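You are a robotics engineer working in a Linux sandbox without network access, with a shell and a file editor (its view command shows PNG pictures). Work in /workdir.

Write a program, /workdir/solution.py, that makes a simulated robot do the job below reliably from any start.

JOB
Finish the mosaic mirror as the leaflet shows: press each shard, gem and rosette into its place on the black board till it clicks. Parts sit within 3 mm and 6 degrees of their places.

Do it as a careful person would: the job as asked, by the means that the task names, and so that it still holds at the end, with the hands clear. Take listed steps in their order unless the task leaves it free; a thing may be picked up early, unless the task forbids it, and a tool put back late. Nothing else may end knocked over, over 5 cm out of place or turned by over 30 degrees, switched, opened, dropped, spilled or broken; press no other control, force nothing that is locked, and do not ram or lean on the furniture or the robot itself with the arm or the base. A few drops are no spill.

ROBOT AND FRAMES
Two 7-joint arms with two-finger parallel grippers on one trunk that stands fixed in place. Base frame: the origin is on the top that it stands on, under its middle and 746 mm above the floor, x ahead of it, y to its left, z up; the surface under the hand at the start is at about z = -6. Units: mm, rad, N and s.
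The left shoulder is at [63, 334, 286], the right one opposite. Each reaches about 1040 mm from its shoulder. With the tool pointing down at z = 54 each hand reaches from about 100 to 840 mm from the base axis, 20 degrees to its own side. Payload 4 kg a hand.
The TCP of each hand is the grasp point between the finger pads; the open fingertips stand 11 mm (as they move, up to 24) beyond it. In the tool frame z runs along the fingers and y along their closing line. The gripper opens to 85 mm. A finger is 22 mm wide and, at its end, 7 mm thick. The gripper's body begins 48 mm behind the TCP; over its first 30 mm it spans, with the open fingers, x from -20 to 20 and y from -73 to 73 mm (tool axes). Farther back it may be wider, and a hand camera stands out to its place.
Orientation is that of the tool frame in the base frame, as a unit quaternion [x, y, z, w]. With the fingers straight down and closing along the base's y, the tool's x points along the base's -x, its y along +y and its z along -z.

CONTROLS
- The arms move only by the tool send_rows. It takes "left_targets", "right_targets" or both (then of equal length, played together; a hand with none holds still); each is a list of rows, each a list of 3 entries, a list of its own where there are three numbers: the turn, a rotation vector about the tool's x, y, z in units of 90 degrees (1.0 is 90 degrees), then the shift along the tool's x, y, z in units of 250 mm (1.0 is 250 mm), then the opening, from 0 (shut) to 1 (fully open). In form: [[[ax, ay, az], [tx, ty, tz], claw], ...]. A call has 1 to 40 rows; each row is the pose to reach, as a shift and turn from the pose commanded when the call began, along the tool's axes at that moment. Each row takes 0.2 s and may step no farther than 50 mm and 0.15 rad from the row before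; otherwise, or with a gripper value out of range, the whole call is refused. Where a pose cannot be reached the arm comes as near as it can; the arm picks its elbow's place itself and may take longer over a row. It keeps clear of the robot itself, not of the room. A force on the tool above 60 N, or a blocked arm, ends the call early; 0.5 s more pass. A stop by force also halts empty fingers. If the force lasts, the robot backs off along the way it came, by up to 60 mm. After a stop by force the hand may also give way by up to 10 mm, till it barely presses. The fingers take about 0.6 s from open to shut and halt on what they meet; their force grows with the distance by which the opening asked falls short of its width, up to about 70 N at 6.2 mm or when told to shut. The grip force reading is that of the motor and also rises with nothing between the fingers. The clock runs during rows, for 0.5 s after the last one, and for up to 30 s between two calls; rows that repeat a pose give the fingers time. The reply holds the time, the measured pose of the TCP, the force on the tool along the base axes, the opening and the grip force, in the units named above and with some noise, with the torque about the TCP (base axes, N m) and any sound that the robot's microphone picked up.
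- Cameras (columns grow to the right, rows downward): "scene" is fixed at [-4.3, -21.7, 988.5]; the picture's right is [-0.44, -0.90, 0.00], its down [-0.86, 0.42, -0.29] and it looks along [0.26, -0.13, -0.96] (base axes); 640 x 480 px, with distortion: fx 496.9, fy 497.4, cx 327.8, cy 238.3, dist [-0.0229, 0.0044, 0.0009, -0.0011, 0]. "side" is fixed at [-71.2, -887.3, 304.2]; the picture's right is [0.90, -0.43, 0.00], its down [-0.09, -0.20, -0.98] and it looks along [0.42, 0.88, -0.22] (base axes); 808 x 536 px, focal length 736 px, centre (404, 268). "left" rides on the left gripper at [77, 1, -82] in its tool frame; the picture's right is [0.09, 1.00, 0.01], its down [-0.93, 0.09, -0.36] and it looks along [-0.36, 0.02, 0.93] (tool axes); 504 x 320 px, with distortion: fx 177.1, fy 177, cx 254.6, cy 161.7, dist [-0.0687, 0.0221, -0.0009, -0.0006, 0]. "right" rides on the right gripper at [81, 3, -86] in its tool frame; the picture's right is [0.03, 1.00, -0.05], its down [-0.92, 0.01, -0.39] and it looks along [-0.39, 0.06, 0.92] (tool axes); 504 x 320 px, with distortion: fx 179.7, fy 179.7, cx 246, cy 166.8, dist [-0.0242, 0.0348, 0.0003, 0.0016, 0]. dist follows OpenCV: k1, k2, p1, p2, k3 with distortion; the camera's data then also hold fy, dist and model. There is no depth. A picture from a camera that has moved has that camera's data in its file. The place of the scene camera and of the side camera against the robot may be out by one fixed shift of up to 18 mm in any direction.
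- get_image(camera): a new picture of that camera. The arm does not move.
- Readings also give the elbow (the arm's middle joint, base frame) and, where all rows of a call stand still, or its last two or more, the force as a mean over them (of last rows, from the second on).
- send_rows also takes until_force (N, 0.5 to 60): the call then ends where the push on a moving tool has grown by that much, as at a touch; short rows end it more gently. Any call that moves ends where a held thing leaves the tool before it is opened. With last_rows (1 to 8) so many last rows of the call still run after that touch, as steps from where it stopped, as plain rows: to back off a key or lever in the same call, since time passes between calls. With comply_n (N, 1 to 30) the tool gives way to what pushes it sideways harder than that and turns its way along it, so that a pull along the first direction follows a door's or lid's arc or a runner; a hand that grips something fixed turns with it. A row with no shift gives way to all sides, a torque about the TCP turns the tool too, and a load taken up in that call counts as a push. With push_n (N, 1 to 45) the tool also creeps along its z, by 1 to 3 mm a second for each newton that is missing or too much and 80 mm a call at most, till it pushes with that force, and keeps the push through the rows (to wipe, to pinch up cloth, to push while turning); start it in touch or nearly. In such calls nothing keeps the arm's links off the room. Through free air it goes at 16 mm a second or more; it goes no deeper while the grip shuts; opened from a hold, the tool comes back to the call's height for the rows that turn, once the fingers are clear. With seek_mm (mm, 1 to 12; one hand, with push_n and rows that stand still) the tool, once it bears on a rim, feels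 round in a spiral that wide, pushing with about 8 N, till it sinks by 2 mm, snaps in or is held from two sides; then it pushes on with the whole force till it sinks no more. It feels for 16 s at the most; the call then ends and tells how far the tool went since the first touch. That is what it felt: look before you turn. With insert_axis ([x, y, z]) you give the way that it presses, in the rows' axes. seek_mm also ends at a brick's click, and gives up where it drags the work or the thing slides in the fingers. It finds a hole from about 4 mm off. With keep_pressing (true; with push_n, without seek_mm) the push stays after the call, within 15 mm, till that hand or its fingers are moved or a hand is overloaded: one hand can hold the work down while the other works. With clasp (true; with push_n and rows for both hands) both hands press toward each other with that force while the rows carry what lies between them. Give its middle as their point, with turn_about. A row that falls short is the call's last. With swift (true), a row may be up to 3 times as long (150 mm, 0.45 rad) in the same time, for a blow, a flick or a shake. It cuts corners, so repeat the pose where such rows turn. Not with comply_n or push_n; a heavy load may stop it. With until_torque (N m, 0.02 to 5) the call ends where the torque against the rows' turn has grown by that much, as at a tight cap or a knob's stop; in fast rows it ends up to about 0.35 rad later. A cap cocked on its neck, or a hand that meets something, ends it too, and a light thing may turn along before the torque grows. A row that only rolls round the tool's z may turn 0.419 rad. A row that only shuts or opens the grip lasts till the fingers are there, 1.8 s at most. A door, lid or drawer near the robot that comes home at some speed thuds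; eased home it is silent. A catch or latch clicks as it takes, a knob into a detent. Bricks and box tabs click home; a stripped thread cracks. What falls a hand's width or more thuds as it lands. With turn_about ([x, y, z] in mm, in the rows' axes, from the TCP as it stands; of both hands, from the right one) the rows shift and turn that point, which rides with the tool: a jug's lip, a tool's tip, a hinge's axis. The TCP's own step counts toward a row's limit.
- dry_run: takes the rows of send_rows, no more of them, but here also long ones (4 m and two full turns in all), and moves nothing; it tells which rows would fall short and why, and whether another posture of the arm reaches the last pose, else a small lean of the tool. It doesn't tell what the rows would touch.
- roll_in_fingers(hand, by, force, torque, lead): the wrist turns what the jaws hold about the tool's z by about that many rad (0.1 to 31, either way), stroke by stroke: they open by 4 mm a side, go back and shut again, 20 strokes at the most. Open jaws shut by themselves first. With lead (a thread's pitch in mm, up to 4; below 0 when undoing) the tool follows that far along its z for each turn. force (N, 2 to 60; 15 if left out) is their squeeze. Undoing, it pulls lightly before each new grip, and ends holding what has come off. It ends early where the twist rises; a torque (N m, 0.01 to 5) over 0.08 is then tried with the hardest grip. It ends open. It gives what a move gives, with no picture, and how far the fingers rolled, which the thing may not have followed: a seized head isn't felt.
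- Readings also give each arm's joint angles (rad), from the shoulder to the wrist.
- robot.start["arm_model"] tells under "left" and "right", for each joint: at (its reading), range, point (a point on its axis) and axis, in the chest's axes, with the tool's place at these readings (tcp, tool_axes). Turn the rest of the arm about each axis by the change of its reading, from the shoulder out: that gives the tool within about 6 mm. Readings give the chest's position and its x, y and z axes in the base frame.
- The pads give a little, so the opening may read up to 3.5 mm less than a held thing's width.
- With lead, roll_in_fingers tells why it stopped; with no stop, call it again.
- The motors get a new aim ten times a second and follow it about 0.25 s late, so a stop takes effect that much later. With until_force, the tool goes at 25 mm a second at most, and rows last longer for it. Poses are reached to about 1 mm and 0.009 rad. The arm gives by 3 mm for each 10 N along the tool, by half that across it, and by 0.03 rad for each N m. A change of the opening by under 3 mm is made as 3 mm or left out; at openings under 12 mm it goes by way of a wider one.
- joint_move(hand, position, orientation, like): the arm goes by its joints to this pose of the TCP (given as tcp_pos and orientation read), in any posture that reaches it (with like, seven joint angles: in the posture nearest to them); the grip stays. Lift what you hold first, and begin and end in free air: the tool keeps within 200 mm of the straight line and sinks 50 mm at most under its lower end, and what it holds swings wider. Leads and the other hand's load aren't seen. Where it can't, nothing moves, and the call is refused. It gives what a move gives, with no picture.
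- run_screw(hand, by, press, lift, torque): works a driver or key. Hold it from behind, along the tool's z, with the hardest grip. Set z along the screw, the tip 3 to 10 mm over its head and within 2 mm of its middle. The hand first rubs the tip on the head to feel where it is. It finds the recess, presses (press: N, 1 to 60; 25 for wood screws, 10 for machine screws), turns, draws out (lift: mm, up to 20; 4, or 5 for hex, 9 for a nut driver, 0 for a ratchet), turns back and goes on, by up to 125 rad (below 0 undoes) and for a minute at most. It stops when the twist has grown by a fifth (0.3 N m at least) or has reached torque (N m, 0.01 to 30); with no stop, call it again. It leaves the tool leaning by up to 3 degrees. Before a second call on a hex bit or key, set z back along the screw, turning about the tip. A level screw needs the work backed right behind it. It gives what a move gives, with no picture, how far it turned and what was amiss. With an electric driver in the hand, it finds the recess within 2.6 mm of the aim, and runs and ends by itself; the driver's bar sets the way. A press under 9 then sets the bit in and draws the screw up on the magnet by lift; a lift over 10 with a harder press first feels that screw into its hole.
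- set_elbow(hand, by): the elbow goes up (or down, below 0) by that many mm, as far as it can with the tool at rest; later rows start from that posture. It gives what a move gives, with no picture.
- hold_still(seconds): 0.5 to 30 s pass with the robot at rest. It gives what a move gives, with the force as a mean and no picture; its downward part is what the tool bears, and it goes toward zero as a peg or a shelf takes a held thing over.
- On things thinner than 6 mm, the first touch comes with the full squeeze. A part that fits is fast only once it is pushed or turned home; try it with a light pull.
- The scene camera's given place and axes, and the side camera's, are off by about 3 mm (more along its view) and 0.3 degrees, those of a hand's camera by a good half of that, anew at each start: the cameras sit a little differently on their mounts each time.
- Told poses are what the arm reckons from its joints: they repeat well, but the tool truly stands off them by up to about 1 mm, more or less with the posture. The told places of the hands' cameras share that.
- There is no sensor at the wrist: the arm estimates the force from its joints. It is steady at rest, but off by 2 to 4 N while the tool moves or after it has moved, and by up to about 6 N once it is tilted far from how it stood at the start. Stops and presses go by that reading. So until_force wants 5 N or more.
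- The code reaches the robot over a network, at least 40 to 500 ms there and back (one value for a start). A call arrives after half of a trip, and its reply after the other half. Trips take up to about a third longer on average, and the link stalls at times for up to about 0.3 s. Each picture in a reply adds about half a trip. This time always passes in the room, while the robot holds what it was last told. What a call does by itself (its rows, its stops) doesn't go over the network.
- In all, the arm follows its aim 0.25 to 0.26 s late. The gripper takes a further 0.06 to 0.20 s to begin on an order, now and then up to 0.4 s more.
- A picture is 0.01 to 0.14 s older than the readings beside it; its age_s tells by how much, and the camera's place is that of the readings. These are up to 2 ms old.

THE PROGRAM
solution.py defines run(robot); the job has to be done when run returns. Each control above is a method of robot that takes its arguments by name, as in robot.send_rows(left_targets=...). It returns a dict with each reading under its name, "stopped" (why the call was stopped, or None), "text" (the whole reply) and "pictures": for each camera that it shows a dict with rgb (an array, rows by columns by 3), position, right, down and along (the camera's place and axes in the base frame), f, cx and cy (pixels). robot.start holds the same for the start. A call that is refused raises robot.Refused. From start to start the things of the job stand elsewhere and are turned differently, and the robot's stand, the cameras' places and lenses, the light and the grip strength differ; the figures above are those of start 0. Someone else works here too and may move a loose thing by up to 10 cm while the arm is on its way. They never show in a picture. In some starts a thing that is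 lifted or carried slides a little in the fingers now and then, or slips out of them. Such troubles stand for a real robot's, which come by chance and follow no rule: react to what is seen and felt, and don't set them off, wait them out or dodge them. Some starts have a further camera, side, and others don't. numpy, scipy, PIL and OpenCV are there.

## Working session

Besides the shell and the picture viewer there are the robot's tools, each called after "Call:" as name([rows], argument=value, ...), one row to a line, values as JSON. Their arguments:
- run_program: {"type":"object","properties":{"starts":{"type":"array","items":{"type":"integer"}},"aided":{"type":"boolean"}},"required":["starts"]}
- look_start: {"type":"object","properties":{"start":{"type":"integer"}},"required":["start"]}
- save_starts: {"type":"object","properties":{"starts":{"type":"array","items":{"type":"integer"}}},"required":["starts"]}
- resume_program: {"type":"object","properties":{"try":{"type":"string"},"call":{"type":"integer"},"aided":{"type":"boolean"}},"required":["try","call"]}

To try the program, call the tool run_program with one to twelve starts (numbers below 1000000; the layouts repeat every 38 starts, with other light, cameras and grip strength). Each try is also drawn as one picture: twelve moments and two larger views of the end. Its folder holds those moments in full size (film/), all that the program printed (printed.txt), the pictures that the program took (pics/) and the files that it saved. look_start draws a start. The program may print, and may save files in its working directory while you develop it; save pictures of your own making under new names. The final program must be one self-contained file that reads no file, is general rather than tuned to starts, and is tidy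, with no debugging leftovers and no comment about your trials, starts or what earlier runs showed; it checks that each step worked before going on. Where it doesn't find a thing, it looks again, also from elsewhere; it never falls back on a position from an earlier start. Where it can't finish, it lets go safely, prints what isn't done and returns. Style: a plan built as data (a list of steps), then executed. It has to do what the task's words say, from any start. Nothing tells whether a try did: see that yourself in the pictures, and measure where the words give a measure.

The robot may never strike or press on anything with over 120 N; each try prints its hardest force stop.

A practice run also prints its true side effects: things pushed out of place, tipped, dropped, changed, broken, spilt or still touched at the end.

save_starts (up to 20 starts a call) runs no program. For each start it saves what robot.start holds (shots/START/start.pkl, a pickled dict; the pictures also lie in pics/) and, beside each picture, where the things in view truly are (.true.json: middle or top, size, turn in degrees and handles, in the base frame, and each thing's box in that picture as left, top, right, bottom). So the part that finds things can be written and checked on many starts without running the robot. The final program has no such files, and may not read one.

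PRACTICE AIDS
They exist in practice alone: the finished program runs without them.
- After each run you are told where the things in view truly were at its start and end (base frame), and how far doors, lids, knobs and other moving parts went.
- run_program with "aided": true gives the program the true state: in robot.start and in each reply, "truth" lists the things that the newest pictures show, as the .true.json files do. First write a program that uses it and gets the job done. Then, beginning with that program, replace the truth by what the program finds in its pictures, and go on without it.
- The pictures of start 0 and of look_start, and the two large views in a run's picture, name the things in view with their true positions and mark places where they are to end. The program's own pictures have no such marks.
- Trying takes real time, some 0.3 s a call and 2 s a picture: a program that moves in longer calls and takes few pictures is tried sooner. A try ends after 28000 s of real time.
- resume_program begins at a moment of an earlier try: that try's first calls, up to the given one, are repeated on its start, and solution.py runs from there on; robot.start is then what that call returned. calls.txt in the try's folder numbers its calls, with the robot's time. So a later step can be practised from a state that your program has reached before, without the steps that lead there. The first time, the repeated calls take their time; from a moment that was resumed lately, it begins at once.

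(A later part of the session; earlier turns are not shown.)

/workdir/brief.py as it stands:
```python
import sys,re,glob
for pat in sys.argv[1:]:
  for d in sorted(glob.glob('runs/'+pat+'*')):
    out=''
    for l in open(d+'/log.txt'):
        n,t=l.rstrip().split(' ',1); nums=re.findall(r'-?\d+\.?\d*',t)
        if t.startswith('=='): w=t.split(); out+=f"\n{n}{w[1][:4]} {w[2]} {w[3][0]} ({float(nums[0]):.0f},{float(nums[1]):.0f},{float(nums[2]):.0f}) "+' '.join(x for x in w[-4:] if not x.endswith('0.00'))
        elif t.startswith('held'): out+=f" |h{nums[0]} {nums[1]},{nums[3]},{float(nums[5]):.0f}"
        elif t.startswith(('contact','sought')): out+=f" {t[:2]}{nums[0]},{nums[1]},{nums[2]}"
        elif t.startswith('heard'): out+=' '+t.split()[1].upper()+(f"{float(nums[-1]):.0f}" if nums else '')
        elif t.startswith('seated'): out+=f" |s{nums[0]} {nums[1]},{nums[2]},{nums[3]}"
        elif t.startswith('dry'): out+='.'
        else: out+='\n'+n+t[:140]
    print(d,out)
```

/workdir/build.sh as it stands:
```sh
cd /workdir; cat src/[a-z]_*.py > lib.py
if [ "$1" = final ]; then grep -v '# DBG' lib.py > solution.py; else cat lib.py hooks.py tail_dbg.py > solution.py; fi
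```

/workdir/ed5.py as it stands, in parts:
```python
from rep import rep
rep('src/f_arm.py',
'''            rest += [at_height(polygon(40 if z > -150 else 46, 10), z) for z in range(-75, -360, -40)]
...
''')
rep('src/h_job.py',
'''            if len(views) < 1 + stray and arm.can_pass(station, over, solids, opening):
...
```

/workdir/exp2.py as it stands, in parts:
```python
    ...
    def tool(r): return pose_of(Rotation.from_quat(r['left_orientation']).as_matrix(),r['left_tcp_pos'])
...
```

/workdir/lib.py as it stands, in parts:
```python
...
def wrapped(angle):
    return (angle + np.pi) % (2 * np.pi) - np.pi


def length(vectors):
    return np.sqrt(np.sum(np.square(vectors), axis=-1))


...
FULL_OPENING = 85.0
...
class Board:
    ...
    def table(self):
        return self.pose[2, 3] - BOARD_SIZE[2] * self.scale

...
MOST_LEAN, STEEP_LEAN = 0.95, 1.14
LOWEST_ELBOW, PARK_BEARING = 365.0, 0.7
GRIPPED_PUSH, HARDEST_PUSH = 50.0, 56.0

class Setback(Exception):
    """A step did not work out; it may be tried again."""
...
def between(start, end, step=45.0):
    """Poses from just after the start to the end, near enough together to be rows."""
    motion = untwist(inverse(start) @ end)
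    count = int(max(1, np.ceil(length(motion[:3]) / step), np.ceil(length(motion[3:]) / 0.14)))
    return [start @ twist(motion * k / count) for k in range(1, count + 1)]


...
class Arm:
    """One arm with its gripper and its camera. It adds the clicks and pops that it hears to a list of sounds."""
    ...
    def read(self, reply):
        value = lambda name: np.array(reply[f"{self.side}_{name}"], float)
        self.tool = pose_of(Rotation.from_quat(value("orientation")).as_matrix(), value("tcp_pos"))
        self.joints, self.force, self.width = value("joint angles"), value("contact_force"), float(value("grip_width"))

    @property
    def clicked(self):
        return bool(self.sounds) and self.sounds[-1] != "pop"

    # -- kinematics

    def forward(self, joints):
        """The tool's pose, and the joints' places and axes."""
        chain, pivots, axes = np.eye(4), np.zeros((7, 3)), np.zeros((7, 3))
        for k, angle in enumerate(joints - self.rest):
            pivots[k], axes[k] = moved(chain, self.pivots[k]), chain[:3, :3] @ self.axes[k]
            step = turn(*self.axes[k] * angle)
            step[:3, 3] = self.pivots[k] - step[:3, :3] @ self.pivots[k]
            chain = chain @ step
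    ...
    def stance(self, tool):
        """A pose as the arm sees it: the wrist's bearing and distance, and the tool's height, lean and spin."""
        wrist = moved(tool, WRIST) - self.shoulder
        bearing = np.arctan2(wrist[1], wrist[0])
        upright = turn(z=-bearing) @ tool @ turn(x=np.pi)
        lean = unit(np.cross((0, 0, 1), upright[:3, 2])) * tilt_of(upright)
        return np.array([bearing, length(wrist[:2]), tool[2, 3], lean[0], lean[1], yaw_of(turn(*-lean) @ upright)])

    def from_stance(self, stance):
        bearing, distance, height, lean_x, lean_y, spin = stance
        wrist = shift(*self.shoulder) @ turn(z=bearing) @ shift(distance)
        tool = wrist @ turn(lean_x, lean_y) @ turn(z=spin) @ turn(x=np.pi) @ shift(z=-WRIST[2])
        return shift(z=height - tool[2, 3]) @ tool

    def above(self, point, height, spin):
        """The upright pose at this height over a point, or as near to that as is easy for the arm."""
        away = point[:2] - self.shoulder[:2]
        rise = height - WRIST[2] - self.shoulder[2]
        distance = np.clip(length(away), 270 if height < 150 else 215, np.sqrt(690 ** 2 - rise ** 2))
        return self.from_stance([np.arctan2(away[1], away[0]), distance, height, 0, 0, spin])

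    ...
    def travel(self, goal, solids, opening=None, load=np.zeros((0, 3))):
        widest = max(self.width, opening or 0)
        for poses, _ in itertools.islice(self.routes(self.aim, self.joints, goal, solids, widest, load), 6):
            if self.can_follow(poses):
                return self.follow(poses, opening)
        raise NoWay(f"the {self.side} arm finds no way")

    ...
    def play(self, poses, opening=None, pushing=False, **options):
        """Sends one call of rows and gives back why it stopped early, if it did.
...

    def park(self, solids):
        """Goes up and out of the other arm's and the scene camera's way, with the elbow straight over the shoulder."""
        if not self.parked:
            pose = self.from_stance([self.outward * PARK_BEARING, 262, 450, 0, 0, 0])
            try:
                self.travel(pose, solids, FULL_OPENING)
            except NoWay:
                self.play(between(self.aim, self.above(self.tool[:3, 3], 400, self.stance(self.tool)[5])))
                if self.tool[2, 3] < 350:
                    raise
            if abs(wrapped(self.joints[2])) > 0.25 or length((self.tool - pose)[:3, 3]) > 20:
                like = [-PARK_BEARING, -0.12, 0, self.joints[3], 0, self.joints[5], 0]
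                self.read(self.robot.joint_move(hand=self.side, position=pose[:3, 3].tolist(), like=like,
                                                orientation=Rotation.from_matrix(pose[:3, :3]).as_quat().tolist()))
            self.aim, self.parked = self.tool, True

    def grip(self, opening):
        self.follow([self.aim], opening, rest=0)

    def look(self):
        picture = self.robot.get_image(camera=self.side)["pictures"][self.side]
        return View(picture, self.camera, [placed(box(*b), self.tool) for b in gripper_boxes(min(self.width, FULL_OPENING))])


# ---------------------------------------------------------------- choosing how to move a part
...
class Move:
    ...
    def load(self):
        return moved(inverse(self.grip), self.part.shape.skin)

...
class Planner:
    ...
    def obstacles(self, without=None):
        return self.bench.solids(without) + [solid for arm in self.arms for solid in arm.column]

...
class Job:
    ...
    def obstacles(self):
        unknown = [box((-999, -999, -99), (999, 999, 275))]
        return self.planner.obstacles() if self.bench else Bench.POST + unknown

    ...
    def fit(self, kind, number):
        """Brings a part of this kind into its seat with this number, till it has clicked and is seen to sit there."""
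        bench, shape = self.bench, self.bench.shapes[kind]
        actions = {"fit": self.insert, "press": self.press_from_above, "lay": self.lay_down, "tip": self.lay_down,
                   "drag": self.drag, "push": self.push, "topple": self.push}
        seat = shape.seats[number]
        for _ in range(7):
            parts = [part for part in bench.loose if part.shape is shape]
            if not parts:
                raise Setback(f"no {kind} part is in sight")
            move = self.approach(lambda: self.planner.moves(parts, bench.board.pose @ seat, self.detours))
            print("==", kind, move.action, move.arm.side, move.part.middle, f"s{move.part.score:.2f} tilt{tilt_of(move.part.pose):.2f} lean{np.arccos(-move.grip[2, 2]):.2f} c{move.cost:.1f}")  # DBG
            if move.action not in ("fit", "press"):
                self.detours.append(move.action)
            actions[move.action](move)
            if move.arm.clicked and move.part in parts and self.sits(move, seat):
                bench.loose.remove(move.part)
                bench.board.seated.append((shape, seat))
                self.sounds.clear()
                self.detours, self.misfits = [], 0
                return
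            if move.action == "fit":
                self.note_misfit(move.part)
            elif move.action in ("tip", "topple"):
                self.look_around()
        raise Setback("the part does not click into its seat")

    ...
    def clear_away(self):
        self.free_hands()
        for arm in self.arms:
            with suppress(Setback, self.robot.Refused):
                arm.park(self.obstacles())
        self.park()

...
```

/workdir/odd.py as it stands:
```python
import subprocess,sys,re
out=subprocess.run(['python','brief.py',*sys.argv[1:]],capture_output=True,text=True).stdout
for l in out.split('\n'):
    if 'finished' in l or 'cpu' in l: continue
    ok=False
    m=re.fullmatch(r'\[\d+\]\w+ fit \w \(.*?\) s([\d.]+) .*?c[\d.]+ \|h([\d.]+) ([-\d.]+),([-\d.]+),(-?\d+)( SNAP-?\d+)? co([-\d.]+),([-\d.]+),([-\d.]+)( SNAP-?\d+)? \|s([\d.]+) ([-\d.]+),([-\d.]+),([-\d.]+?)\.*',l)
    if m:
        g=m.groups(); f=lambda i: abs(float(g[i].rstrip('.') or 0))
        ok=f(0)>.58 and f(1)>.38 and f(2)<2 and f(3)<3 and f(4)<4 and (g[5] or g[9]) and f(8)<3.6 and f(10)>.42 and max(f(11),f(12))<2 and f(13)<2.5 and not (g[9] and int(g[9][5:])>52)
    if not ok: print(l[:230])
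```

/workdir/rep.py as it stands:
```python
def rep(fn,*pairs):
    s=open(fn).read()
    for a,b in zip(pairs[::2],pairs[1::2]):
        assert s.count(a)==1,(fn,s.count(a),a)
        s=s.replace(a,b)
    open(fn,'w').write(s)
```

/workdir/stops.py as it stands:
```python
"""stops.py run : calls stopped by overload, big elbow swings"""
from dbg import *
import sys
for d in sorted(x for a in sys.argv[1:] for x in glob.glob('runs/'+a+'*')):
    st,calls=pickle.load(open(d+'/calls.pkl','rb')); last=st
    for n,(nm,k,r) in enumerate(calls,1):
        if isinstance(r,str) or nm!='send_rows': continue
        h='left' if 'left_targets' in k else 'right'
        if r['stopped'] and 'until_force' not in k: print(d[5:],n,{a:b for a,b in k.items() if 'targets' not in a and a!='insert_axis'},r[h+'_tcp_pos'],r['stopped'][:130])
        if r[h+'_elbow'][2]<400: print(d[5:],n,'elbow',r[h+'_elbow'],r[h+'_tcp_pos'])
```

```bash
cd /workdir && cat src/g_plan.py
```

```text
# ---------------------------------------------------------------- choosing how to move a part

CARRY_HEIGHT = 42.0
RELEASE_GAP, TIPPING_GAP, PUSH_GAP = 3.5, 14.0, 3.5
DETOUR_COST = 5.0


@dataclass(order=True)
class Move:
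    """A way to bring a part to a goal pose. The action is "fit", "press", "lay", "tip", "drag", "push" or "topple"."""
    cost: float
    action: str = field(compare=False)
    arm: Arm = field(compare=False)
    part: Sighting = field(compare=False)
    grip: np.ndarray = field(compare=False)
    goal: np.ndarray = field(compare=False)
    opening: float = field(compare=False, default=0.0)

    @property
    def pick(self):
        return self.part.pose @ self.grip

    @property
    def place(self):
        return self.goal @ self.grip

    @property
    def load(self):
        return moved(inverse(self.grip), self.part.shape.skin)

    @property
    def release(self):
        return self.part.shape.width + 2 * (TIPPING_GAP if self.action == "tip" else RELEASE_GAP)


def turning_grips(shape):
    """Grips from all round the level axis of a rosette that has fallen over, and what each costs."""
    pad = box((-11, -1, -30), (11, 1, tip_depth(shape.width)))
    flank = np.linspace((0, 0, 1), (0, 0, shape.wall), 10)
    for yaw, lean, slide, depth in itertools.product((0, np.pi), np.arange(32) * np.pi / 16, range(-6, 7, 2), (0.5, 2.5, 4.5)):
        tool = shift(*flank.mean(0)) @ turn(z=yaw) @ DOWN @ turn(y=lean) @ shift(slide, 0, depth - tip_depth(shape.width))
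        uncovered = np.mean(gap_to(pad, moved(inverse(tool), flank)) > 0)
        if uncovered < 0.45:
            yield tool, 4 * uncovered + abs(slide) / 10


def upright_grips(shape, leans):
    """Grips from above, and what each costs."""
    pad = np.array([(x, 0, tip_depth(shape.width) - z) for x in np.linspace(-11, 11, 12) for z in range(30)])
    if shape.pin:
        yaws, slides, heights = np.arange(PETALS) * 2 * np.pi / PETALS, [0.0], [3.0]
    else:
        flats = [shape.outline[side * shape.outline[:, 1] > shape.width / 2 - 1, 0] for side in (1, -1)]
        ends = max(map(min, flats)) + 6, min(map(max, flats)) - 6
        yaws, slides = (0, np.pi), np.unique(np.clip(shape.middle[0] + np.arange(-21, 22, 7), *ends))
        heights = [3.0, (RIM_HEIGHT if shape.kind == "gem" else MIRROR_HEIGHT) * shape.scale + 1.7]
    for yaw, lean, slide, height in itertools.product(yaws, leans, slides, heights):
        tool = turn(z=yaw) @ DOWN @ turn(y=lean)
        tool[2, 3] = height - moved(tool, pad)[:, 2].min()
        points = moved(tool, pad)
        tool[:2, 3] = (slide, 0) - points[points[:, 2] < shape.wall, :2].mean(0)
        yield tool, abs(slide - shape.middle[0]) / 10 + height / 10 + 4 * lean ** 2


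def grips(part):
    """Poses of the tool in the part's frame at which the pads hold its sides, and their costs."""
    leans = np.linspace(-STEEP_LEAN, STEEP_LEAN, 13) if part.face_down else np.linspace(-MOST_LEAN, MOST_LEAN, 11)
    poses, costs = map(np.array, zip(*turning_grips(part.shape) if part.toppled else upright_grips(part.shape, leans)))
    return shift(z=part.shape.height) @ turn(x=np.pi) @ poses if part.face_down else poses, costs


def tipped(shape):
    """Poses of a tile on either of its ends, to which the hand can turn it from face down and from which it falls face up."""
    ends = [(shape.outline[:, 0].min(), -1), (shape.outline[:, 0].max(), 1)]
    return [shape.resting(shift(x) @ turn(y=side * (np.pi - STEEP_LEAN - MOST_LEAN)) @ shift(-x)) for x, side in ends]


def varied(moves):
    """The moves, without those whose hand is turned as in several earlier ones."""
    counts = Counter()
    for move in moves:
        begin, end = ((move.arm, *pose[:3, :3].round(1).flat) for pose in (move.pick, move.place))
        if counts[begin] < 6 and not counts[begin, end]:
            counts.update([begin, (begin, end)])
            yield move


def behind(part, direction, tools, fingertips):
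    """The tool's poses, shifted so that its fingertips are about to push a part this way, and what such a push costs."""
    back, walls = at_height(unit(-direction @ part.pose[:2, :2]), 0), part.shape.solid[:-2]
    squareness = np.maximum(walls[:, :3] @ back, 1e-6)
    ways = -(walls @ (*part.shape.middle, 1)) / squareness
    wall = ways.argmin()
    points = fingertips @ tools[:, :3, :3].transpose(0, 2, 1)
    lowest = points[..., 2].min(1, keepdims=True)
    lead = np.where(points[..., 2] < lowest + 14, -points @ part.solid[wall, :3], -np.inf)
    leading = lead > lead.max(1, keepdims=True) - 1.5
    noses = np.hstack([np.sum(points[..., :2] * leading[..., None], 1) / leading.sum(1)[:, None], lowest + 4.5])
    poses = tools.copy()
    poses[:, :3, 3] = moved(part.pose, part.shape.middle + (ways[wall] + PUSH_GAP) * back) - noses
    return poses, np.inf if part.shape.pin or squareness[wall] < 0.85 else 3 + 60 * (1 - squareness[wall])


class Planner:
    def __init__(self, bench, arms):
        self.bench, self.arms = bench, arms

    def obstacles(self, without=None):
        return self.bench.solids(without) + [solid for arm in self.arms for solid in arm.column]

    def hover(self, tool, load):
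        """The pose, drawn back between the fingers' planes, at which the load clears all parts."""
        up = (0, 0, 1) - tool[2, 1] * tool[:3, 1]
        rise = max(self.bench.board.table + CARRY_HEIGHT - moved(tool, load)[:, 2].min(), 24)
        return shift(*up * rise / up[2]) @ tool

    def pick_opening(self, move):
        """The opening with which the fingers get down beside the part, and a cost for how tight it is there."""
        solids, width = self.obstacles(move.part), move.part.shape.width
        way = between(self.hover(move.pick, move.load), move.pick, 8.0)
        if move.arm.clearance(move.pick, width, solids)[0] > 1.0:
            for gap, cost in ((7.0, 0.0), (4.5, 1.0), (2.5, 3.0)):
                room = move.arm.clearance(way, width + 2 * gap, solids).min()
                if room > 1.8:
                    return width + 2 * gap, cost + max(4 - room, 0) / 2
        return None, np.inf

    def stopovers(self, part, seat):
        """Level frames where the part could lie with room all round, handy for an arm that reaches its seat, with their costs."""
        bench, radius = self.bench, part.shape.radius
        points = at_height(np.mgrid[150:540:20, -460:461:20].reshape(2, -1).T, 0)
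        points[:, 2] = bench.level(points)
        around = at_height(np.vstack([SPOKES[::2] * k for k in (0.3, 0.65, 1.0)]), 0)
        level = np.abs(bench.level(points[:, None] + (radius + 4) * around) - points[:, 2:]).max(1) < 0.5
        room = gap_to_any(self.obstacles(part), points[:, None] + max(radius + 5, 42) * around + (0, 0, 6)).min(1)
        points = points[level & (room > 2) & (gap_to(bench.board.solids()[0], points) > 10)]
        wrists = np.vstack([points, seat[:3, 3]])[:, :2]
        unease = np.array([np.maximum(np.abs(length(wrists - arm.shoulder[:2]) - 480) - 180, 0) / 20 for arm in self.arms])
        costs = np.min(unease[:, :-1] + 3 * unease[:, -1:], 0) + length(points - seat[:3, 3]) / 300
        spots = []
        for k in np.argsort(costs):
            if len(spots) < 5 and all(length(points[k] - other) > 70 for _, other in spots):
                spots.append((costs[k] - costs.min(), points[k]))
        return [(cost, shift(*spot) @ turn(z=k * np.pi / 4)) for cost, spot in spots for k in range(8)]

    def layings(self, part, seat):
        """Poses in which to lay the part down on its way, with their costs.

        A rosette is turned up stage by stage: from its face onto its side, and from there onto pin and rim.
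        A tile on its face goes where the hand can lean far enough to turn it over.
        """
        shape, stopovers = part.shape, self.stopovers(part, seat)
        if not part.face_down:
            rests = [shift(z=2) @ rest for rest in shape.rests[1:3]] if shape.pin else shape.rests[:1]
            return [(cost + 4 * (tilt_of(rest) - tilt_of(part.pose)), spot @ rest) for cost, spot in stopovers for rest in rests]
        poses, costs = grips(part)
        steep = -poses[:, 2, 0] > np.sin(STEEP_LEAN) - 0.01
        options = [(cost, replace(part, pose=spot @ shape.rests[1])) for cost, spot in stopovers]
        return [(cost + self.trouble_taking(part, there, poses[steep], costs[steep]) / 2, there.pose)
                for cost, there in options if length(there.middle - part.middle) > 40]

    def carries(self, part, goals):
        """The ways to carry a part to one of the goals, given as (cost, action, pose), the cheapest first."""
        poses, costs = grips(part)
        ends = np.array([part.pose] + [pose for _, _, pose in goals])
        places, lean = ends[1:, None] @ poses, np.arccos(-poses[:, 2, 2].clip(-1, 1))
        extra = np.array([cost + 12 * lean ** 2 * (action == "fit") for cost, action, _ in goals])
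        if part.toppled:
            tips = (ends[:, 2] @ poses @ [(-11, 11), (0, 0), [tip_depth(part.shape.width)] * 2, (1, 1)]).min(-1).T
            grounded = tips < self.bench.level(ends[:, :3] @ (*part.shape.middle, 1))[:, None] + 1.5
            extra[grounded[0] | grounded[1:]] = np.inf
        table = np.array([costs + extra + arm.strain(part.pose @ poses, part.face_down) + arm.strain(places, part.face_down)
                          for arm in self.arms])
        solids, picks, waiting = self.obstacles(part), {}, []
        for a, g, k in zip(*np.unravel_index(np.argsort(table, None)[:np.isfinite(table).sum()], table.shape)):
            while waiting and waiting[0].cost <= table[a, g, k]:
                yield heapq.heappop(waiting)
            move = Move(table[a, g, k], goals[g][1], self.arms[a], part, poses[k], goals[g][2])
            if (a, k) not in picks:
                picks[a, k] = self.pick_opening(move)
            opening, cost = picks[a, k]
            if opening and all(move.arm.clearance(move.place, width, solids)[0] > 1.0 for width in (part.shape.width, move.release)):
                heapq.heappush(waiting, replace(move, cost=move.cost + cost, opening=opening))
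        yield from sorted(waiting)

    def touches(self, part):
        """The ways to rest the shut fingertips on a part's middle, the cheapest first."""
        facing = part.solid[part.solid[:, 2] > 0.1]
        top = part.middle + (0, 0, np.min(-(facing[:, :3] @ part.middle + facing[:, 3]) / facing[:, 2]))
        leans = np.vstack([(0, 0)] + [by * heading(np.arange(12) * np.pi / 6).round(6) for by in (0.25, 0.42, 0.6, 0.8)])
        tools = np.array([shift(*top) @ turn(z=k * np.pi / 12) @ DOWN @ turn(x, y)
                          @ shift(11 * np.sign(y), -7.5 * np.sign(x), -tip_depth(0)) for k in range(24) for x, y in leans])
        moves, solids = [], self.obstacles(part)
        for arm in self.arms:
            free = tools[arm.strain(tools) < np.inf]
            for rise in (0, 10):
                free = free[arm.clearance(shift(z=rise) @ free, 0, solids) > 1.0] if len(free) else free
            costs = arm.strain(free) + 8 * np.abs(free[:, 2, 1]) + 4 * np.maximum(-free[:, 2, 0], 0)
            moves += [Move(costs[k], "press", arm, part, inverse(part.pose) @ free[k], part.pose) for k in np.argsort(costs)[:100]]
        return sorted(moves)

    def trouble_taking(self, part, there, poses, costs):
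        """About what the best of these grips would cost if the part lay there."""
        planner = Planner(self.bench.with_part(part, there), self.arms)
        table = np.array([costs + arm.strain(there.pose @ poses, there.face_down) for arm in self.arms])
        order, best = np.argsort(table, None), np.inf
        for a, k in zip(*np.unravel_index([*order[:6], *order[6:90:5]], table.shape)):
            if table[a, k] < best:
                best = min(best, table[a, k] + planner.pick_opening(Move(0.0, "lay", self.arms[a], there, poses[k], there.pose))[1])
        return best

    def slide_goals(self, part, direction):
        """Poses to which a part can slide this way, and their costs: low where it can be taken, else less in the open."""
        solids, skin, (poses, costs) = self.obstacles(part), moved(part.pose, part.shape.skin), grips(part)
        for distance in (20, 40, 65, 95, 130):
            way = skin + at_height(np.linspace(0, distance, 10)[:, None, None] * direction, 2.0)
            gaps, goal = gap_to_any(solids, way).min(1), shift(*distance * direction) @ part.pose
            if gaps.min() < min(gaps[0], 1.0) - 0.5 or goal[0, 3] < min(60, part.pose[0, 3]):
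                return
            there = replace(part, pose=self.bench.settled(part.shape, goal, 6 * direction))
            trouble = self.trouble_taking(part, there, poses, costs)
            room = gap_to_any(solids, at_height([there.middle[:2]], 90.0), 80.0)[0]
            yield goal, min(trouble, 45 - (distance + room) / 8) + distance / 40 + abs((there.pose - goal)[2, 3]) / 4

    def slides(self, part, surcharge):
        """Varied ways to drag a part by its top or push it from behind, the cheapest first.

        A drag may take along the tray that the part lies on, so there it is the last resort, and short.
        """
        touches, solids, options = self.touches(part), self.obstacles(part), []
        on_tray = self.bench.level(moved(part.pose, part.shape.skin)).max() > self.bench.board.table + 2
        for direction in SPOKES[::2]:
            goals = list(self.slide_goals(part, direction))
            for arm in {touch.arm: None for touch in touches}:
                tools, costs = map(np.array, zip(*((touch.pick, touch.cost / 2) for touch in touches if touch.arm is arm)))
                ways = ("drag", tools, 30 * part.toppled), ("push", *behind(part, direction, tools, arm.hull(0)[0]))
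                for (action, starts, doubt), (goal, cost) in itertools.product(ways, goals):
                    holds = inverse(part.pose) @ starts
                    upset = length((goal - part.pose)[:3, 3]) ** 2 / 15 * (on_tray and action == "drag")
                    totals = surcharge[action] + cost + doubt + upset + costs + arm.strain(goal @ holds) / 2
                    options += [Move(totals[k], action, arm, part, holds[k], goal) for k in np.flatnonzero(totals < np.inf)]
        offered = Counter()
        for move in sorted(options, key=lambda move: move.cost):
            grip, goal = ((move.arm, move.action, pose.tobytes()) for pose in (move.grip, move.goal))
            if max(offered[grip], offered[goal]) >= 4:
                continue
            if move.arm.clearance(move.pick, 0, solids)[0] < 1.0:
                offered[grip] = 4
            elif move.arm.clearance(between(move.pick, move.place, 15.0), 0, solids).min() > 1.0:
                offered.update([grip, goal])
                yield move

    def topples(self, part):
        """Ways to push over a tile that stands on its edge, near its top: onto its back if there is room for that."""
        solids, touches, face = self.obstacles(part), self.touches(part), unit(part.pose[:3, 2] * (1, 1, 0))
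        has_room = gap_to_any(solids, part.middle - np.outer((10, 20, 30), face)).min() > 3
        for way in (-face, face) if has_room else (face, -face):
            for touch in touches:
                grip = inverse(part.pose) @ shift(*-24 * way - (0, 0, 10)) @ touch.pick
                move = replace(touch, action="topple", grip=grip, goal=shift(*(22 + part.shape.radius / 2) * way) @ part.pose)
                if (move.arm.clearance(move.pick, 0, [part.solid])[0] > 3
                        and move.arm.clearance([move.pick, move.place], 0, solids).min() > 1.0):
                    yield move

    def moves(self, parts, seat, detours):
        """The ways to bring one of these parts nearer to the seat, the best first. What lies in the way goes first.

        Each detour that was taken before makes another one dearer, most of all one of its own kind.
        """
        for part in parts:
            if not part.pressed and part.shape.alike(part.pose, shift(z=2.5) @ seat, 4.0, 0.1):
                yield from self.touches(part)[:40]
        cell = placed(parts[0].shape.solid, seat)
        in_the_way = [part for part in self.bench.loose if gap_to(cell[:-2], moved(part.pose, part.shape.skin)).min() < 3]
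        surcharge = {action: DETOUR_COST * (1 + len(detours) + 2 * detours.count(action)) for action in ("drag", "push")}
        detour, dearer = DETOUR_COST * (1 + len(detours)), []
        for part in sorted(in_the_way or parts, key=lambda part: length(part.middle - seat[:3, 3])):
            if part.on_edge:
                yield from self.topples(part)
                continue
            if part.face_down:
                places = itertools.product(self.stopovers(part, seat), (0, 5, 10), tipped(part.shape))
                yield from varied(self.carries(part, [(cost + z / 2, "tip", spot @ shift(z=z) @ end) for (cost, spot), z, end in places]))
            goals = [(0.0, "fit", seat @ symmetry) for symmetry in part.shape.symmetries if part in parts]
            if part.toppled or not (goals and part.shape.pin):
                goals += [(detour + cost, "lay", pose) for cost, pose in self.layings(part, seat)]
            for _ in range(PETALS // 2 * bool(part.toppled and tilt_of(part.pose) > 3)):
                if not any(self.carries(part, goals)):  # on its face, a rosette can be taken from any other side
                    part.pose = part.pose @ part.shape.symmetries[1]
            carries = itertools.islice(self.carries(part, goals), 40)
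            for move in carries:
                if move.cost > detour and not part.face_down:
                    dearer.append(itertools.chain([move], carries))
                    break
                yield move
            if part.toppled or not part.shape.pin:
                dearer.append(itertools.islice(self.slides(part, surcharge), 150))
        yield from heapq.merge(*dearer)

    def legs(self, move):
        """The whole way of a move, from where the arm stands, or None if there is none."""
        arm = move.arm
        over_part, over_goal = self.hover(move.pick, move.load), self.hover(move.place, move.load)
        for there, joints in itertools.islice(arm.routes(arm.aim, arm.joints, over_part, self.obstacles(), move.opening), 1):
            down = between(over_part, move.pick)
            if move.action not in ("fit", "lay"):
                return [there, down + between(move.pick, move.place)]
            for across, _ in arm.routes(over_part, joints, over_goal, self.obstacles(move.part), move.opening, move.load):
                return [there + down, across + between(over_goal, move.place)]
        return None
```

```bash
cd /workdir && cp -r src src_v7 && python - <<'E'
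from rep import rep
rep('src/f_arm.py',
'''LOWEST_ELBOW, PARK_BEARING = 365.0, 0.7
''','''LOWEST_ELBOW = 365.0
PARK_JOINTS = np.array([-0.7, -0.12, 0.0, 1.51, 0.0, 1.75, 0.0])
''',
'''    # -- kinematics
''','''    @property
    def bent_back(self):
        return self.joints[5] < 0

    # -- kinematics
''',
'''        """Goes up and out of the other arm's and the scene camera's way, with the elbow straight over the shoulder."""
        if not self.parked:
            pose = self.from_stance([self.outward * PARK_BEARING, 262, 450, 0, 0, 0])
            try:
                self.travel(pose, solids, FULL_OPENING)
            except NoWay:
                self.play(between(self.aim, self.above(self.tool[:3, 3], 400, self.stance(self.tool)[5])))
                if self.tool[2, 3] < 350:
                    raise
            if abs(wrapped(self.joints[2])) > 0.25 or length((self.tool - pose)[:3, 3]) > 20:
                like = [-PARK_BEARING, -0.12, 0, self.joints[3], 0, self.joints[5], 0]
                self.read(self.robot.joint_move(hand=self.side, position=pose[:3, 3].tolist(), like=like,
                                                orientation=Rotation.from_matrix(pose[:3, :3]).as_quat().tolist()))
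            self.aim, self.parked = self.tool, True
''','''        """Goes up and out of the other arm's and the scene camera's way, with the elbow straight over the shoulder.

        A wrist that has bent backward is straightened there, and bent the usual way again.
        """
        if self.parked:
            return
        pose = self.forward(PARK_JOINTS)[0]
        try:
            self.travel(pose, solids, FULL_OPENING)
        except NoWay:
            self.play(between(self.aim, self.above(self.tool[:3, 3], 400, self.stance(self.tool)[5])))
            if self.tool[2, 3] < 350:
                raise
        with suppress(self.robot.Refused):
            if self.bent_back:
                self.swing([*self.joints[:3], 2.2, self.joints[4], -0.2, self.joints[6]])
                self.swing([*self.joints[:4], 0.0, 0.2, 0.0])
            if abs(self.joints[2]) > 0.25 or length((self.tool - pose)[:3, 3]) > 20:
                self.swing(PARK_JOINTS)
        if length((self.tool - pose)[:3, 3]) > 20:
            self.travel(pose, solids, FULL_OPENING)
        self.parked = True
''',
'''    def park(self, solids):
''','''    def swing(self, joints):
        """Goes to these joint angles, high above the table."""
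        joints = np.array(joints)
        pose = self.forward(joints)[0]
        self.read(self.robot.joint_move(hand=self.side, position=pose[:3, 3].tolist(), like=joints.tolist(),
                                        orientation=Rotation.from_matrix(pose[:3, :3]).as_quat().tolist()))
        self.aim = self.tool

    def park(self, solids):
''')
rep('src/h_job.py',
'''                raise Setback(f"no {kind} part is in sight")
''','''                raise Setback(f"no {kind} part is in sight")
            if any(arm.bent_back for arm in self.arms):
                self.park()
''')
E
grep -n PARK_BEARING src/*.py t33.py t53.py dbg.py; sh build.sh; python undefined.py lib.py
cat > t60.py <<'E'
from dbg import *
st,calls=pickle.load(open('runs/028_start214403/calls.pkl','rb'))
class R: start=st
np.set_printoptions(precision=2,suppress=True)
for s in('left','right'):
    a=Arm(R,s,[])
    p=a.forward(PARK_JOINTS)[0]; print(p, a.stance(p))
    for j in ([0.995, 0.353, 2.281, 1.531, 2.864, -1.836, -2.604],):
        A=np.array([*j[:3],2.2,j[4],-0.2,j[6]]); B=np.array([*A[:4],0,0.2,0])
        for u,v in ((np.array(j),A),(A,B),(B,PARK_JOINTS)):
            print([a.forward(u+(v-u)*k/4)[0][:3,3].round() for k in range(5)])
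E
python t60.py; cat exp_push.py | head -30; cat tail_dbg.py
```

```text
[[  0.76   0.64   0.   259.21]
 [  0.64  -0.76   0.   495.9 ]
 [  0.     0.    -1.   450.55]
 [  0.     0.     0.     1.  ]] [  0.69 258.71 450.55  -0.    -0.     0.01]
[array([259., 499., 450.]), array([272., 584., 410.]), array([272., 659., 387.]), array([261., 718., 381.]), array([240., 757., 391.])]
[array([240., 757., 391.]), array([263., 772., 425.]), array([245., 785., 446.]), array([218., 781., 431.]), array([224., 760., 394.])]
[array([224., 760., 394.]), array([265., 729., 311.]), array([293., 666., 303.]), array([293., 589., 364.]), array([259., 496., 451.])]
[[   0.76   -0.64    0.    259.13]
 [  -0.64   -0.76   -0.   -496.03]
 [   0.      0.     -1.    450.56]
 [   0.      0.      0.      1.  ]] [ -0.69 258.75 450.56  -0.    -0.    -0.01]
[array([ 259., -499.,  450.]), array([ 272., -584.,  410.]), array([ 272., -659.,  387.]), array([ 261., -718.,  381.]), array([ 240., -757.,  392.])]
[array([ 240., -757.,  392.]), array([ 263., -772.,  425.]), array([ 244., -785.,  446.]), array([ 218., -781.,  431.]), array([ 224., -760.,  394.])]
[array([ 224., -760.,  394.]), array([ 265., -729.,  311.]), array([ 292., -666.,  303.]), array([ 293., -589.,  364.]), array([ 259., -496.,  451.])]


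_moves = Planner.moves
def moves(self, parts, seat, detours):
    if not detours and not parts[0].shape.pin and not parts[0].shape.alike(parts[0].pose, shift(z=2.5) @ seat, 4.0, 0.1):
        yield from itertools.islice((m for m in self.slides(parts[0], {"drag": np.inf, "push": 0}) if length((m.goal - m.part.pose)[:3, 3]) > 30), 60)
    yield from _moves(self, parts, seat, detours)
Planner.moves = moves
LEAFLET = [("teal", "pink", "yellow", "blue"), ("red", "green")]


np.set_printoptions(precision=1, suppress=True, linewidth=200)
_run = run


def run(robot):
    import builtins, pickle, time, traceback
    calls, out, real = [], open("log.txt", "w"), builtins.print

    def log(*a):
        real(f"[{len(calls)}]", *a, file=out, flush=True)
        if len(a) < 3 and isinstance(a[0], str) and " " in a[0]:
            real(f"[{len(calls)}]", " ".join(map(str, a))[:150])
    globals()["print"] = log

    class Spy:
        start, Refused = robot.start, robot.Refused

        def __getattr__(self, name):
            def call(**k):
                try:
                    r = getattr(robot, name)(**k)
                except robot.Refused as e:
                    calls.append((name, k, str(e))); log("REFUSED", name, str(e)[:200]); raise
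                calls.append((name, k, {a: b for a, b in r.items() if a != "truth"}))
                if r.get("heard") and name != "dry_run":
                    side = "left" if "left_targets" in k else "right"
                    log("heard", r["heard"], r.get(side + "_contact_force"))
                if name == "dry_run" and "every row" not in r["text"]:
                    log("dry", "-", r["text"][:170].replace("\n", " "))
                return r
            return call
    t, events = time.process_time(), []
    install_hooks(globals(), lambda: len(calls), events)
    try:
        _run(Spy())
    finally:
        log("cpu", round(time.process_time() - t), "s")
        pickle.dump((robot.start, calls), open("calls.pkl", "wb"))
        pickle.dump(events, open("events.pkl", "wb"))
```

```bash
cd /workdir && python - <<'E'
from rep import rep
rep('src/f_arm.py',
'''                self.swing([*self.joints[:3], 2.2, self.joints[4], -0.2, self.joints[6]])
                self.swing([*self.joints[:4], 0.0, 0.2, 0.0])
''','''                self.swing([*PARK_JOINTS[:4], self.joints[4], -0.2, self.joints[6]])
                self.swing([*PARK_JOINTS[:4], 0.0, 0.2, 0.0])
''')
rep('t60.py','A=np.array([*j[:3],2.2,j[4],-0.2,j[6]])','A=np.array([*PARK_JOINTS[:4],j[4],-0.2,j[6]])')
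E
sh build.sh; python t60.py
cat > exp_wrist.py <<'E'


def run(robot):
    job = Job(robot)
    job.clear_away()
    for arm in job.arms:
        for j in ([0.995, 0.353, 2.281, 1.531, 2.864, -1.836, -2.604], [-2.0, 0.3, -2.2, 1.531, -2.86, -1.836, 2.6], [-0.5, -0.12, 0.2, 1.531, 3.0, -1.75, 2.9]):
            try:
                arm.swing([*PARK_JOINTS[:4], 0.0, 0.2, 0.0])
                arm.swing([*PARK_JOINTS[:4], j[4], -0.2, j[6]])
                arm.swing(j)
            except robot.Refused as e:
                print("setup refused")
            print("flipped " + str(arm.joints))
            arm.parked = False
            try:
                arm.park(job.obstacles())
            except Exception as e:
                print("park failed " + str(e))
            print("parked " + str(arm.joints) + str(arm.tool[:3, 3]))
E
cat lib.py exp_wrist.py hooks.py tail_dbg.py > solution.py
```

```text
[[  0.76   0.64   0.   259.21]
 [  0.64  -0.76   0.   495.9 ]
 [  0.     0.    -1.   450.55]
 [  0.     0.     0.     1.  ]] [  0.69 258.71 450.55  -0.    -0.     0.01]
[array([259., 499., 450.]), array([336., 620., 414.]), array([420., 702., 443.]), array([484., 733., 569.]), array([506., 682., 756.])]
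[array([506., 682., 756.]), array([509., 673., 798.]), array([492., 692., 815.]), array([481., 709., 792.]), array([496., 695., 754.])]
[array([496., 695., 754.]), array([476., 679., 638.]), array([425., 635., 539.]), array([349., 571., 474.]), array([259., 496., 451.])]
[[   0.76   -0.64    0.    259.13]
 [  -0.64   -0.76   -0.   -496.03]
 [   0.      0.     -1.    450.56]
 [   0.      0.      0.      1.  ]] [ -0.69 258.75 450.56  -0.    -0.    -0.01]
[array([ 259., -499.,  450.]), array([ 336., -620.,  414.]), array([ 420., -702.,  444.]), array([ 484., -733.,  569.]), array([ 506., -683.,  756.])]
[array([ 506., -683.,  756.]), array([ 509., -674.,  799.]), array([ 491., -692.,  815.]), array([ 481., -709.,  792.]), array([ 495., -695.,  754.])]
[array([ 495., -695.,  754.]), array([ 476., -679.,  638.]), array([ 425., -635.,  539.]), array([ 349., -571.,  474.]), array([ 259., -496.,  451.])]
```

Call:
run_program(starts=[214403])

```text
start 214403: the program ran to its end; ended at 269 s after 50 calls; force stops 0; side effects: none; picture: runs/029_start214403/film.png
truly, at the start (base frame, mm): black mirror board middle [322.0, -98.0, 4.0], turned -69.0 degrees; blue shard middle [434.0, -296.0, 14.0], turned 143.0 degrees; yellow shard middle [265.0, 104.0, 14.0], turned -133.0 degrees; pink shard middle [333.0, 230.0, 14.0], turned -82.0 degrees; teal shard middle [329.0, -409.0, 14.0], turned 46.0 degrees; orange shard middle [273.0, -356.0, 12.0], turned 138.0 degrees; purple shard middle [336.0, 159.0, 14.0], turned 66.0 degrees; green shard middle [431.0, -413.0, 14.0], turned -89.0 degrees; red shard middle [150.0, 187.0, 8.0], turned 72.0 degrees; white gem middle [414.0, 216.0, 14.0], turned -177.0 degrees; white gem middle [557.0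, -315.0, 3.0], turned 166.0 degrees; gold rosette middle [387.0, 280.0, 10.0], turned -55.0 degrees; gold rosette middle [484.0, -260.0, 10.0], turned 45.0 degrees; gold rosette middle [430.0, 148.0, 10.0], turned 114.0 degrees; gold rosette middle [519.0, -393.0, 10.0], turned -69.0 degrees; mirror leaflet middle [622.0, -3.0, 128.0], turned -78.0 degrees
truly, at the end (base frame, mm): black mirror board middle [322.0, -98.0, 4.0], turned -69.0 degrees; blue shard middle [434.0, -296.0, 14.0], turned 143.0 degrees; yellow shard middle [265.0, 104.0, 14.0], turned -133.0 degrees; pink shard middle [333.0, 230.0, 14.0], turned -82.0 degrees; teal shard middle [329.0, -409.0, 14.0], turned 46.0 degrees; orange shard middle [273.0, -356.0, 12.0], turned 138.0 degrees; purple shard middle [336.0, 159.0, 14.0], turned 66.0 degrees; green shard middle [431.0, -413.0, 14.0], turned -89.0 degrees; red shard middle [150.0, 187.0, 8.0], turned 72.0 degrees; white gem middle [414.0, 216.0, 14.0], turned -177.0 degrees; white gem middle [557.0, -315.0, 3.0], turned 166.0 degrees; gold rosette middle [387.0, 280.0, 10.0], turned -55.0 degrees; gold rosette middle [484.0, -260.0, 10.0], turned 45.0 degrees; gold rosette middle [430.0, 148.0, 10.0], turned 114.0 degrees; gold rosette middle [519.0, -393.0, 10.0], turned -69.0 degrees; blue shorts middle [358.0, 458.0, 33.0], its own corners (two of the hem, then the upper outer ends) [[357.0, 504.0, 1.0], [233.0, 464.0, 1.0], [260.0, 363.0, 5.0], [410.0, 374.0, 2.0]], the middle of its top edge [289.0, 419.0, 1.0], 18% lying open
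[7] flipped [ 0.9  0.4  2.3  1.5  2.8 -1.9 -2.5]
[12] parked [-0.6 -0.1  0.1  1.5  0.   1.7 -0. ][259.5 495.7 450.7]
[15] flipped [-1.8  0.4 -2.2  1.5 -2.8 -1.9  2.5]
[20] parked [-0.7 -0.1 -0.   1.5 -0.   1.8  0. ][259.3 495.9 450.7]
[23] flipped [-0.5 -0.1  0.2  1.5  3.  -1.7  2.9]
[27] parked [-0.7 -0.1  0.   1.5  0.   1.8 -0. ][259.4 495.5 450.9]
[30] flipped [ 0.9  0.4  2.3  1.5  2.8 -1.9 -2.5]
[35] parked [-0.6 -0.1  0.1  1.5  0.   1.8 -0. ][ 259.1 -495.9  450.8]
[38] flipped [-1.9  0.4 -2.2  1.5 -2.8 -1.9  2.5]
[43] parked [-0.7 -0.1  0.   1.5  0.   1.7 -0. ][ 259.3 -496.2  451. ]
[46] flipped [-0.6 -0.1  0.2  1.5  3.  -1.8  2.9]
[50] parked [-0.6 -0.1  0.   1.5  0.   1.7 -0. ][ 258.9 -496.2  450.9]
```

```bash
cd /workdir && sh build.sh && python odd.py 028 | cut -c1-220 | grep -v -E 'TRACE|found no way' | head -90; python stops.py 028 2>/dev/null | tail -12
```

```text
runs/028_start123977 
[144]blue fit r (461,199,17) s0.88 c0.9 |h0.61 0.1,1.6,0 co-0.6,-0.5,3.6 SNAP21 |s0.93 0.,0.1,-0.
[240]oran lay r (186,-367,11) s0.70 tilt0.22 lean0.57 c8.6
[258]oran fit r (168,2,5) s0.83 c0.7
[265]press in the orange shard: the right arm did not get there: stopped in row 10 (right hand): the held thing left the tool; the commanded pose
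[304]oran press l (282,-4,22) s0.82 c0.0 SNAP23 |s0.75 -0.,0.,0.

028_start123977 265 {} [281.6, -4.7, 67.2] stopped in row 10 (right hand): the held thing left the tool; the commanded pose is now the measured one
028_start402119 79 {} [323.3, -363.1, 72.1] stopped in row 7 (right hand): the held thing left the tool; the commanded pose is now the measured one
028_start506818 351 {} [239.6, -53.0, 33.2] stopped in row 5 (right hand): the force on the tool passed its limit at 60 N (the readings are from after the stop); the commande
028_start506818 396 {} [269.5, -6.8, 33.2] stopped in row 5 (left hand): the force on the tool passed its limit at 60 N (the readings are from after the stop); the commanded
028_start506818 466 {} [446.7, 205.5, 61.6] stopped in row 3 (left hand): the held thing left the tool; the commanded pose is now the measured one
028_start506818 510 {} [444.5, 205.1, 62.4] stopped in row 3 (left hand): the held thing left the tool; the commanded pose is now the measured one
028_start790346 213 {} [286.0, -136.5, 61.3] stopped in row 15 (left hand): the held thing left the tool; the commanded pose is now the measured one
028_start871502 153 elbow [231.0, -36.8, 399.9] [220.9, -408.6, 39.6]
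028_start871502 154 elbow [230.8, -37.1, 399.1] [220.9, -408.5, 39.4]
028_start944061 185 {} [414.8, 99.2, 63.0] stopped in row 8 (right hand): the held thing left the tool; the commanded pose is now the measured one
```

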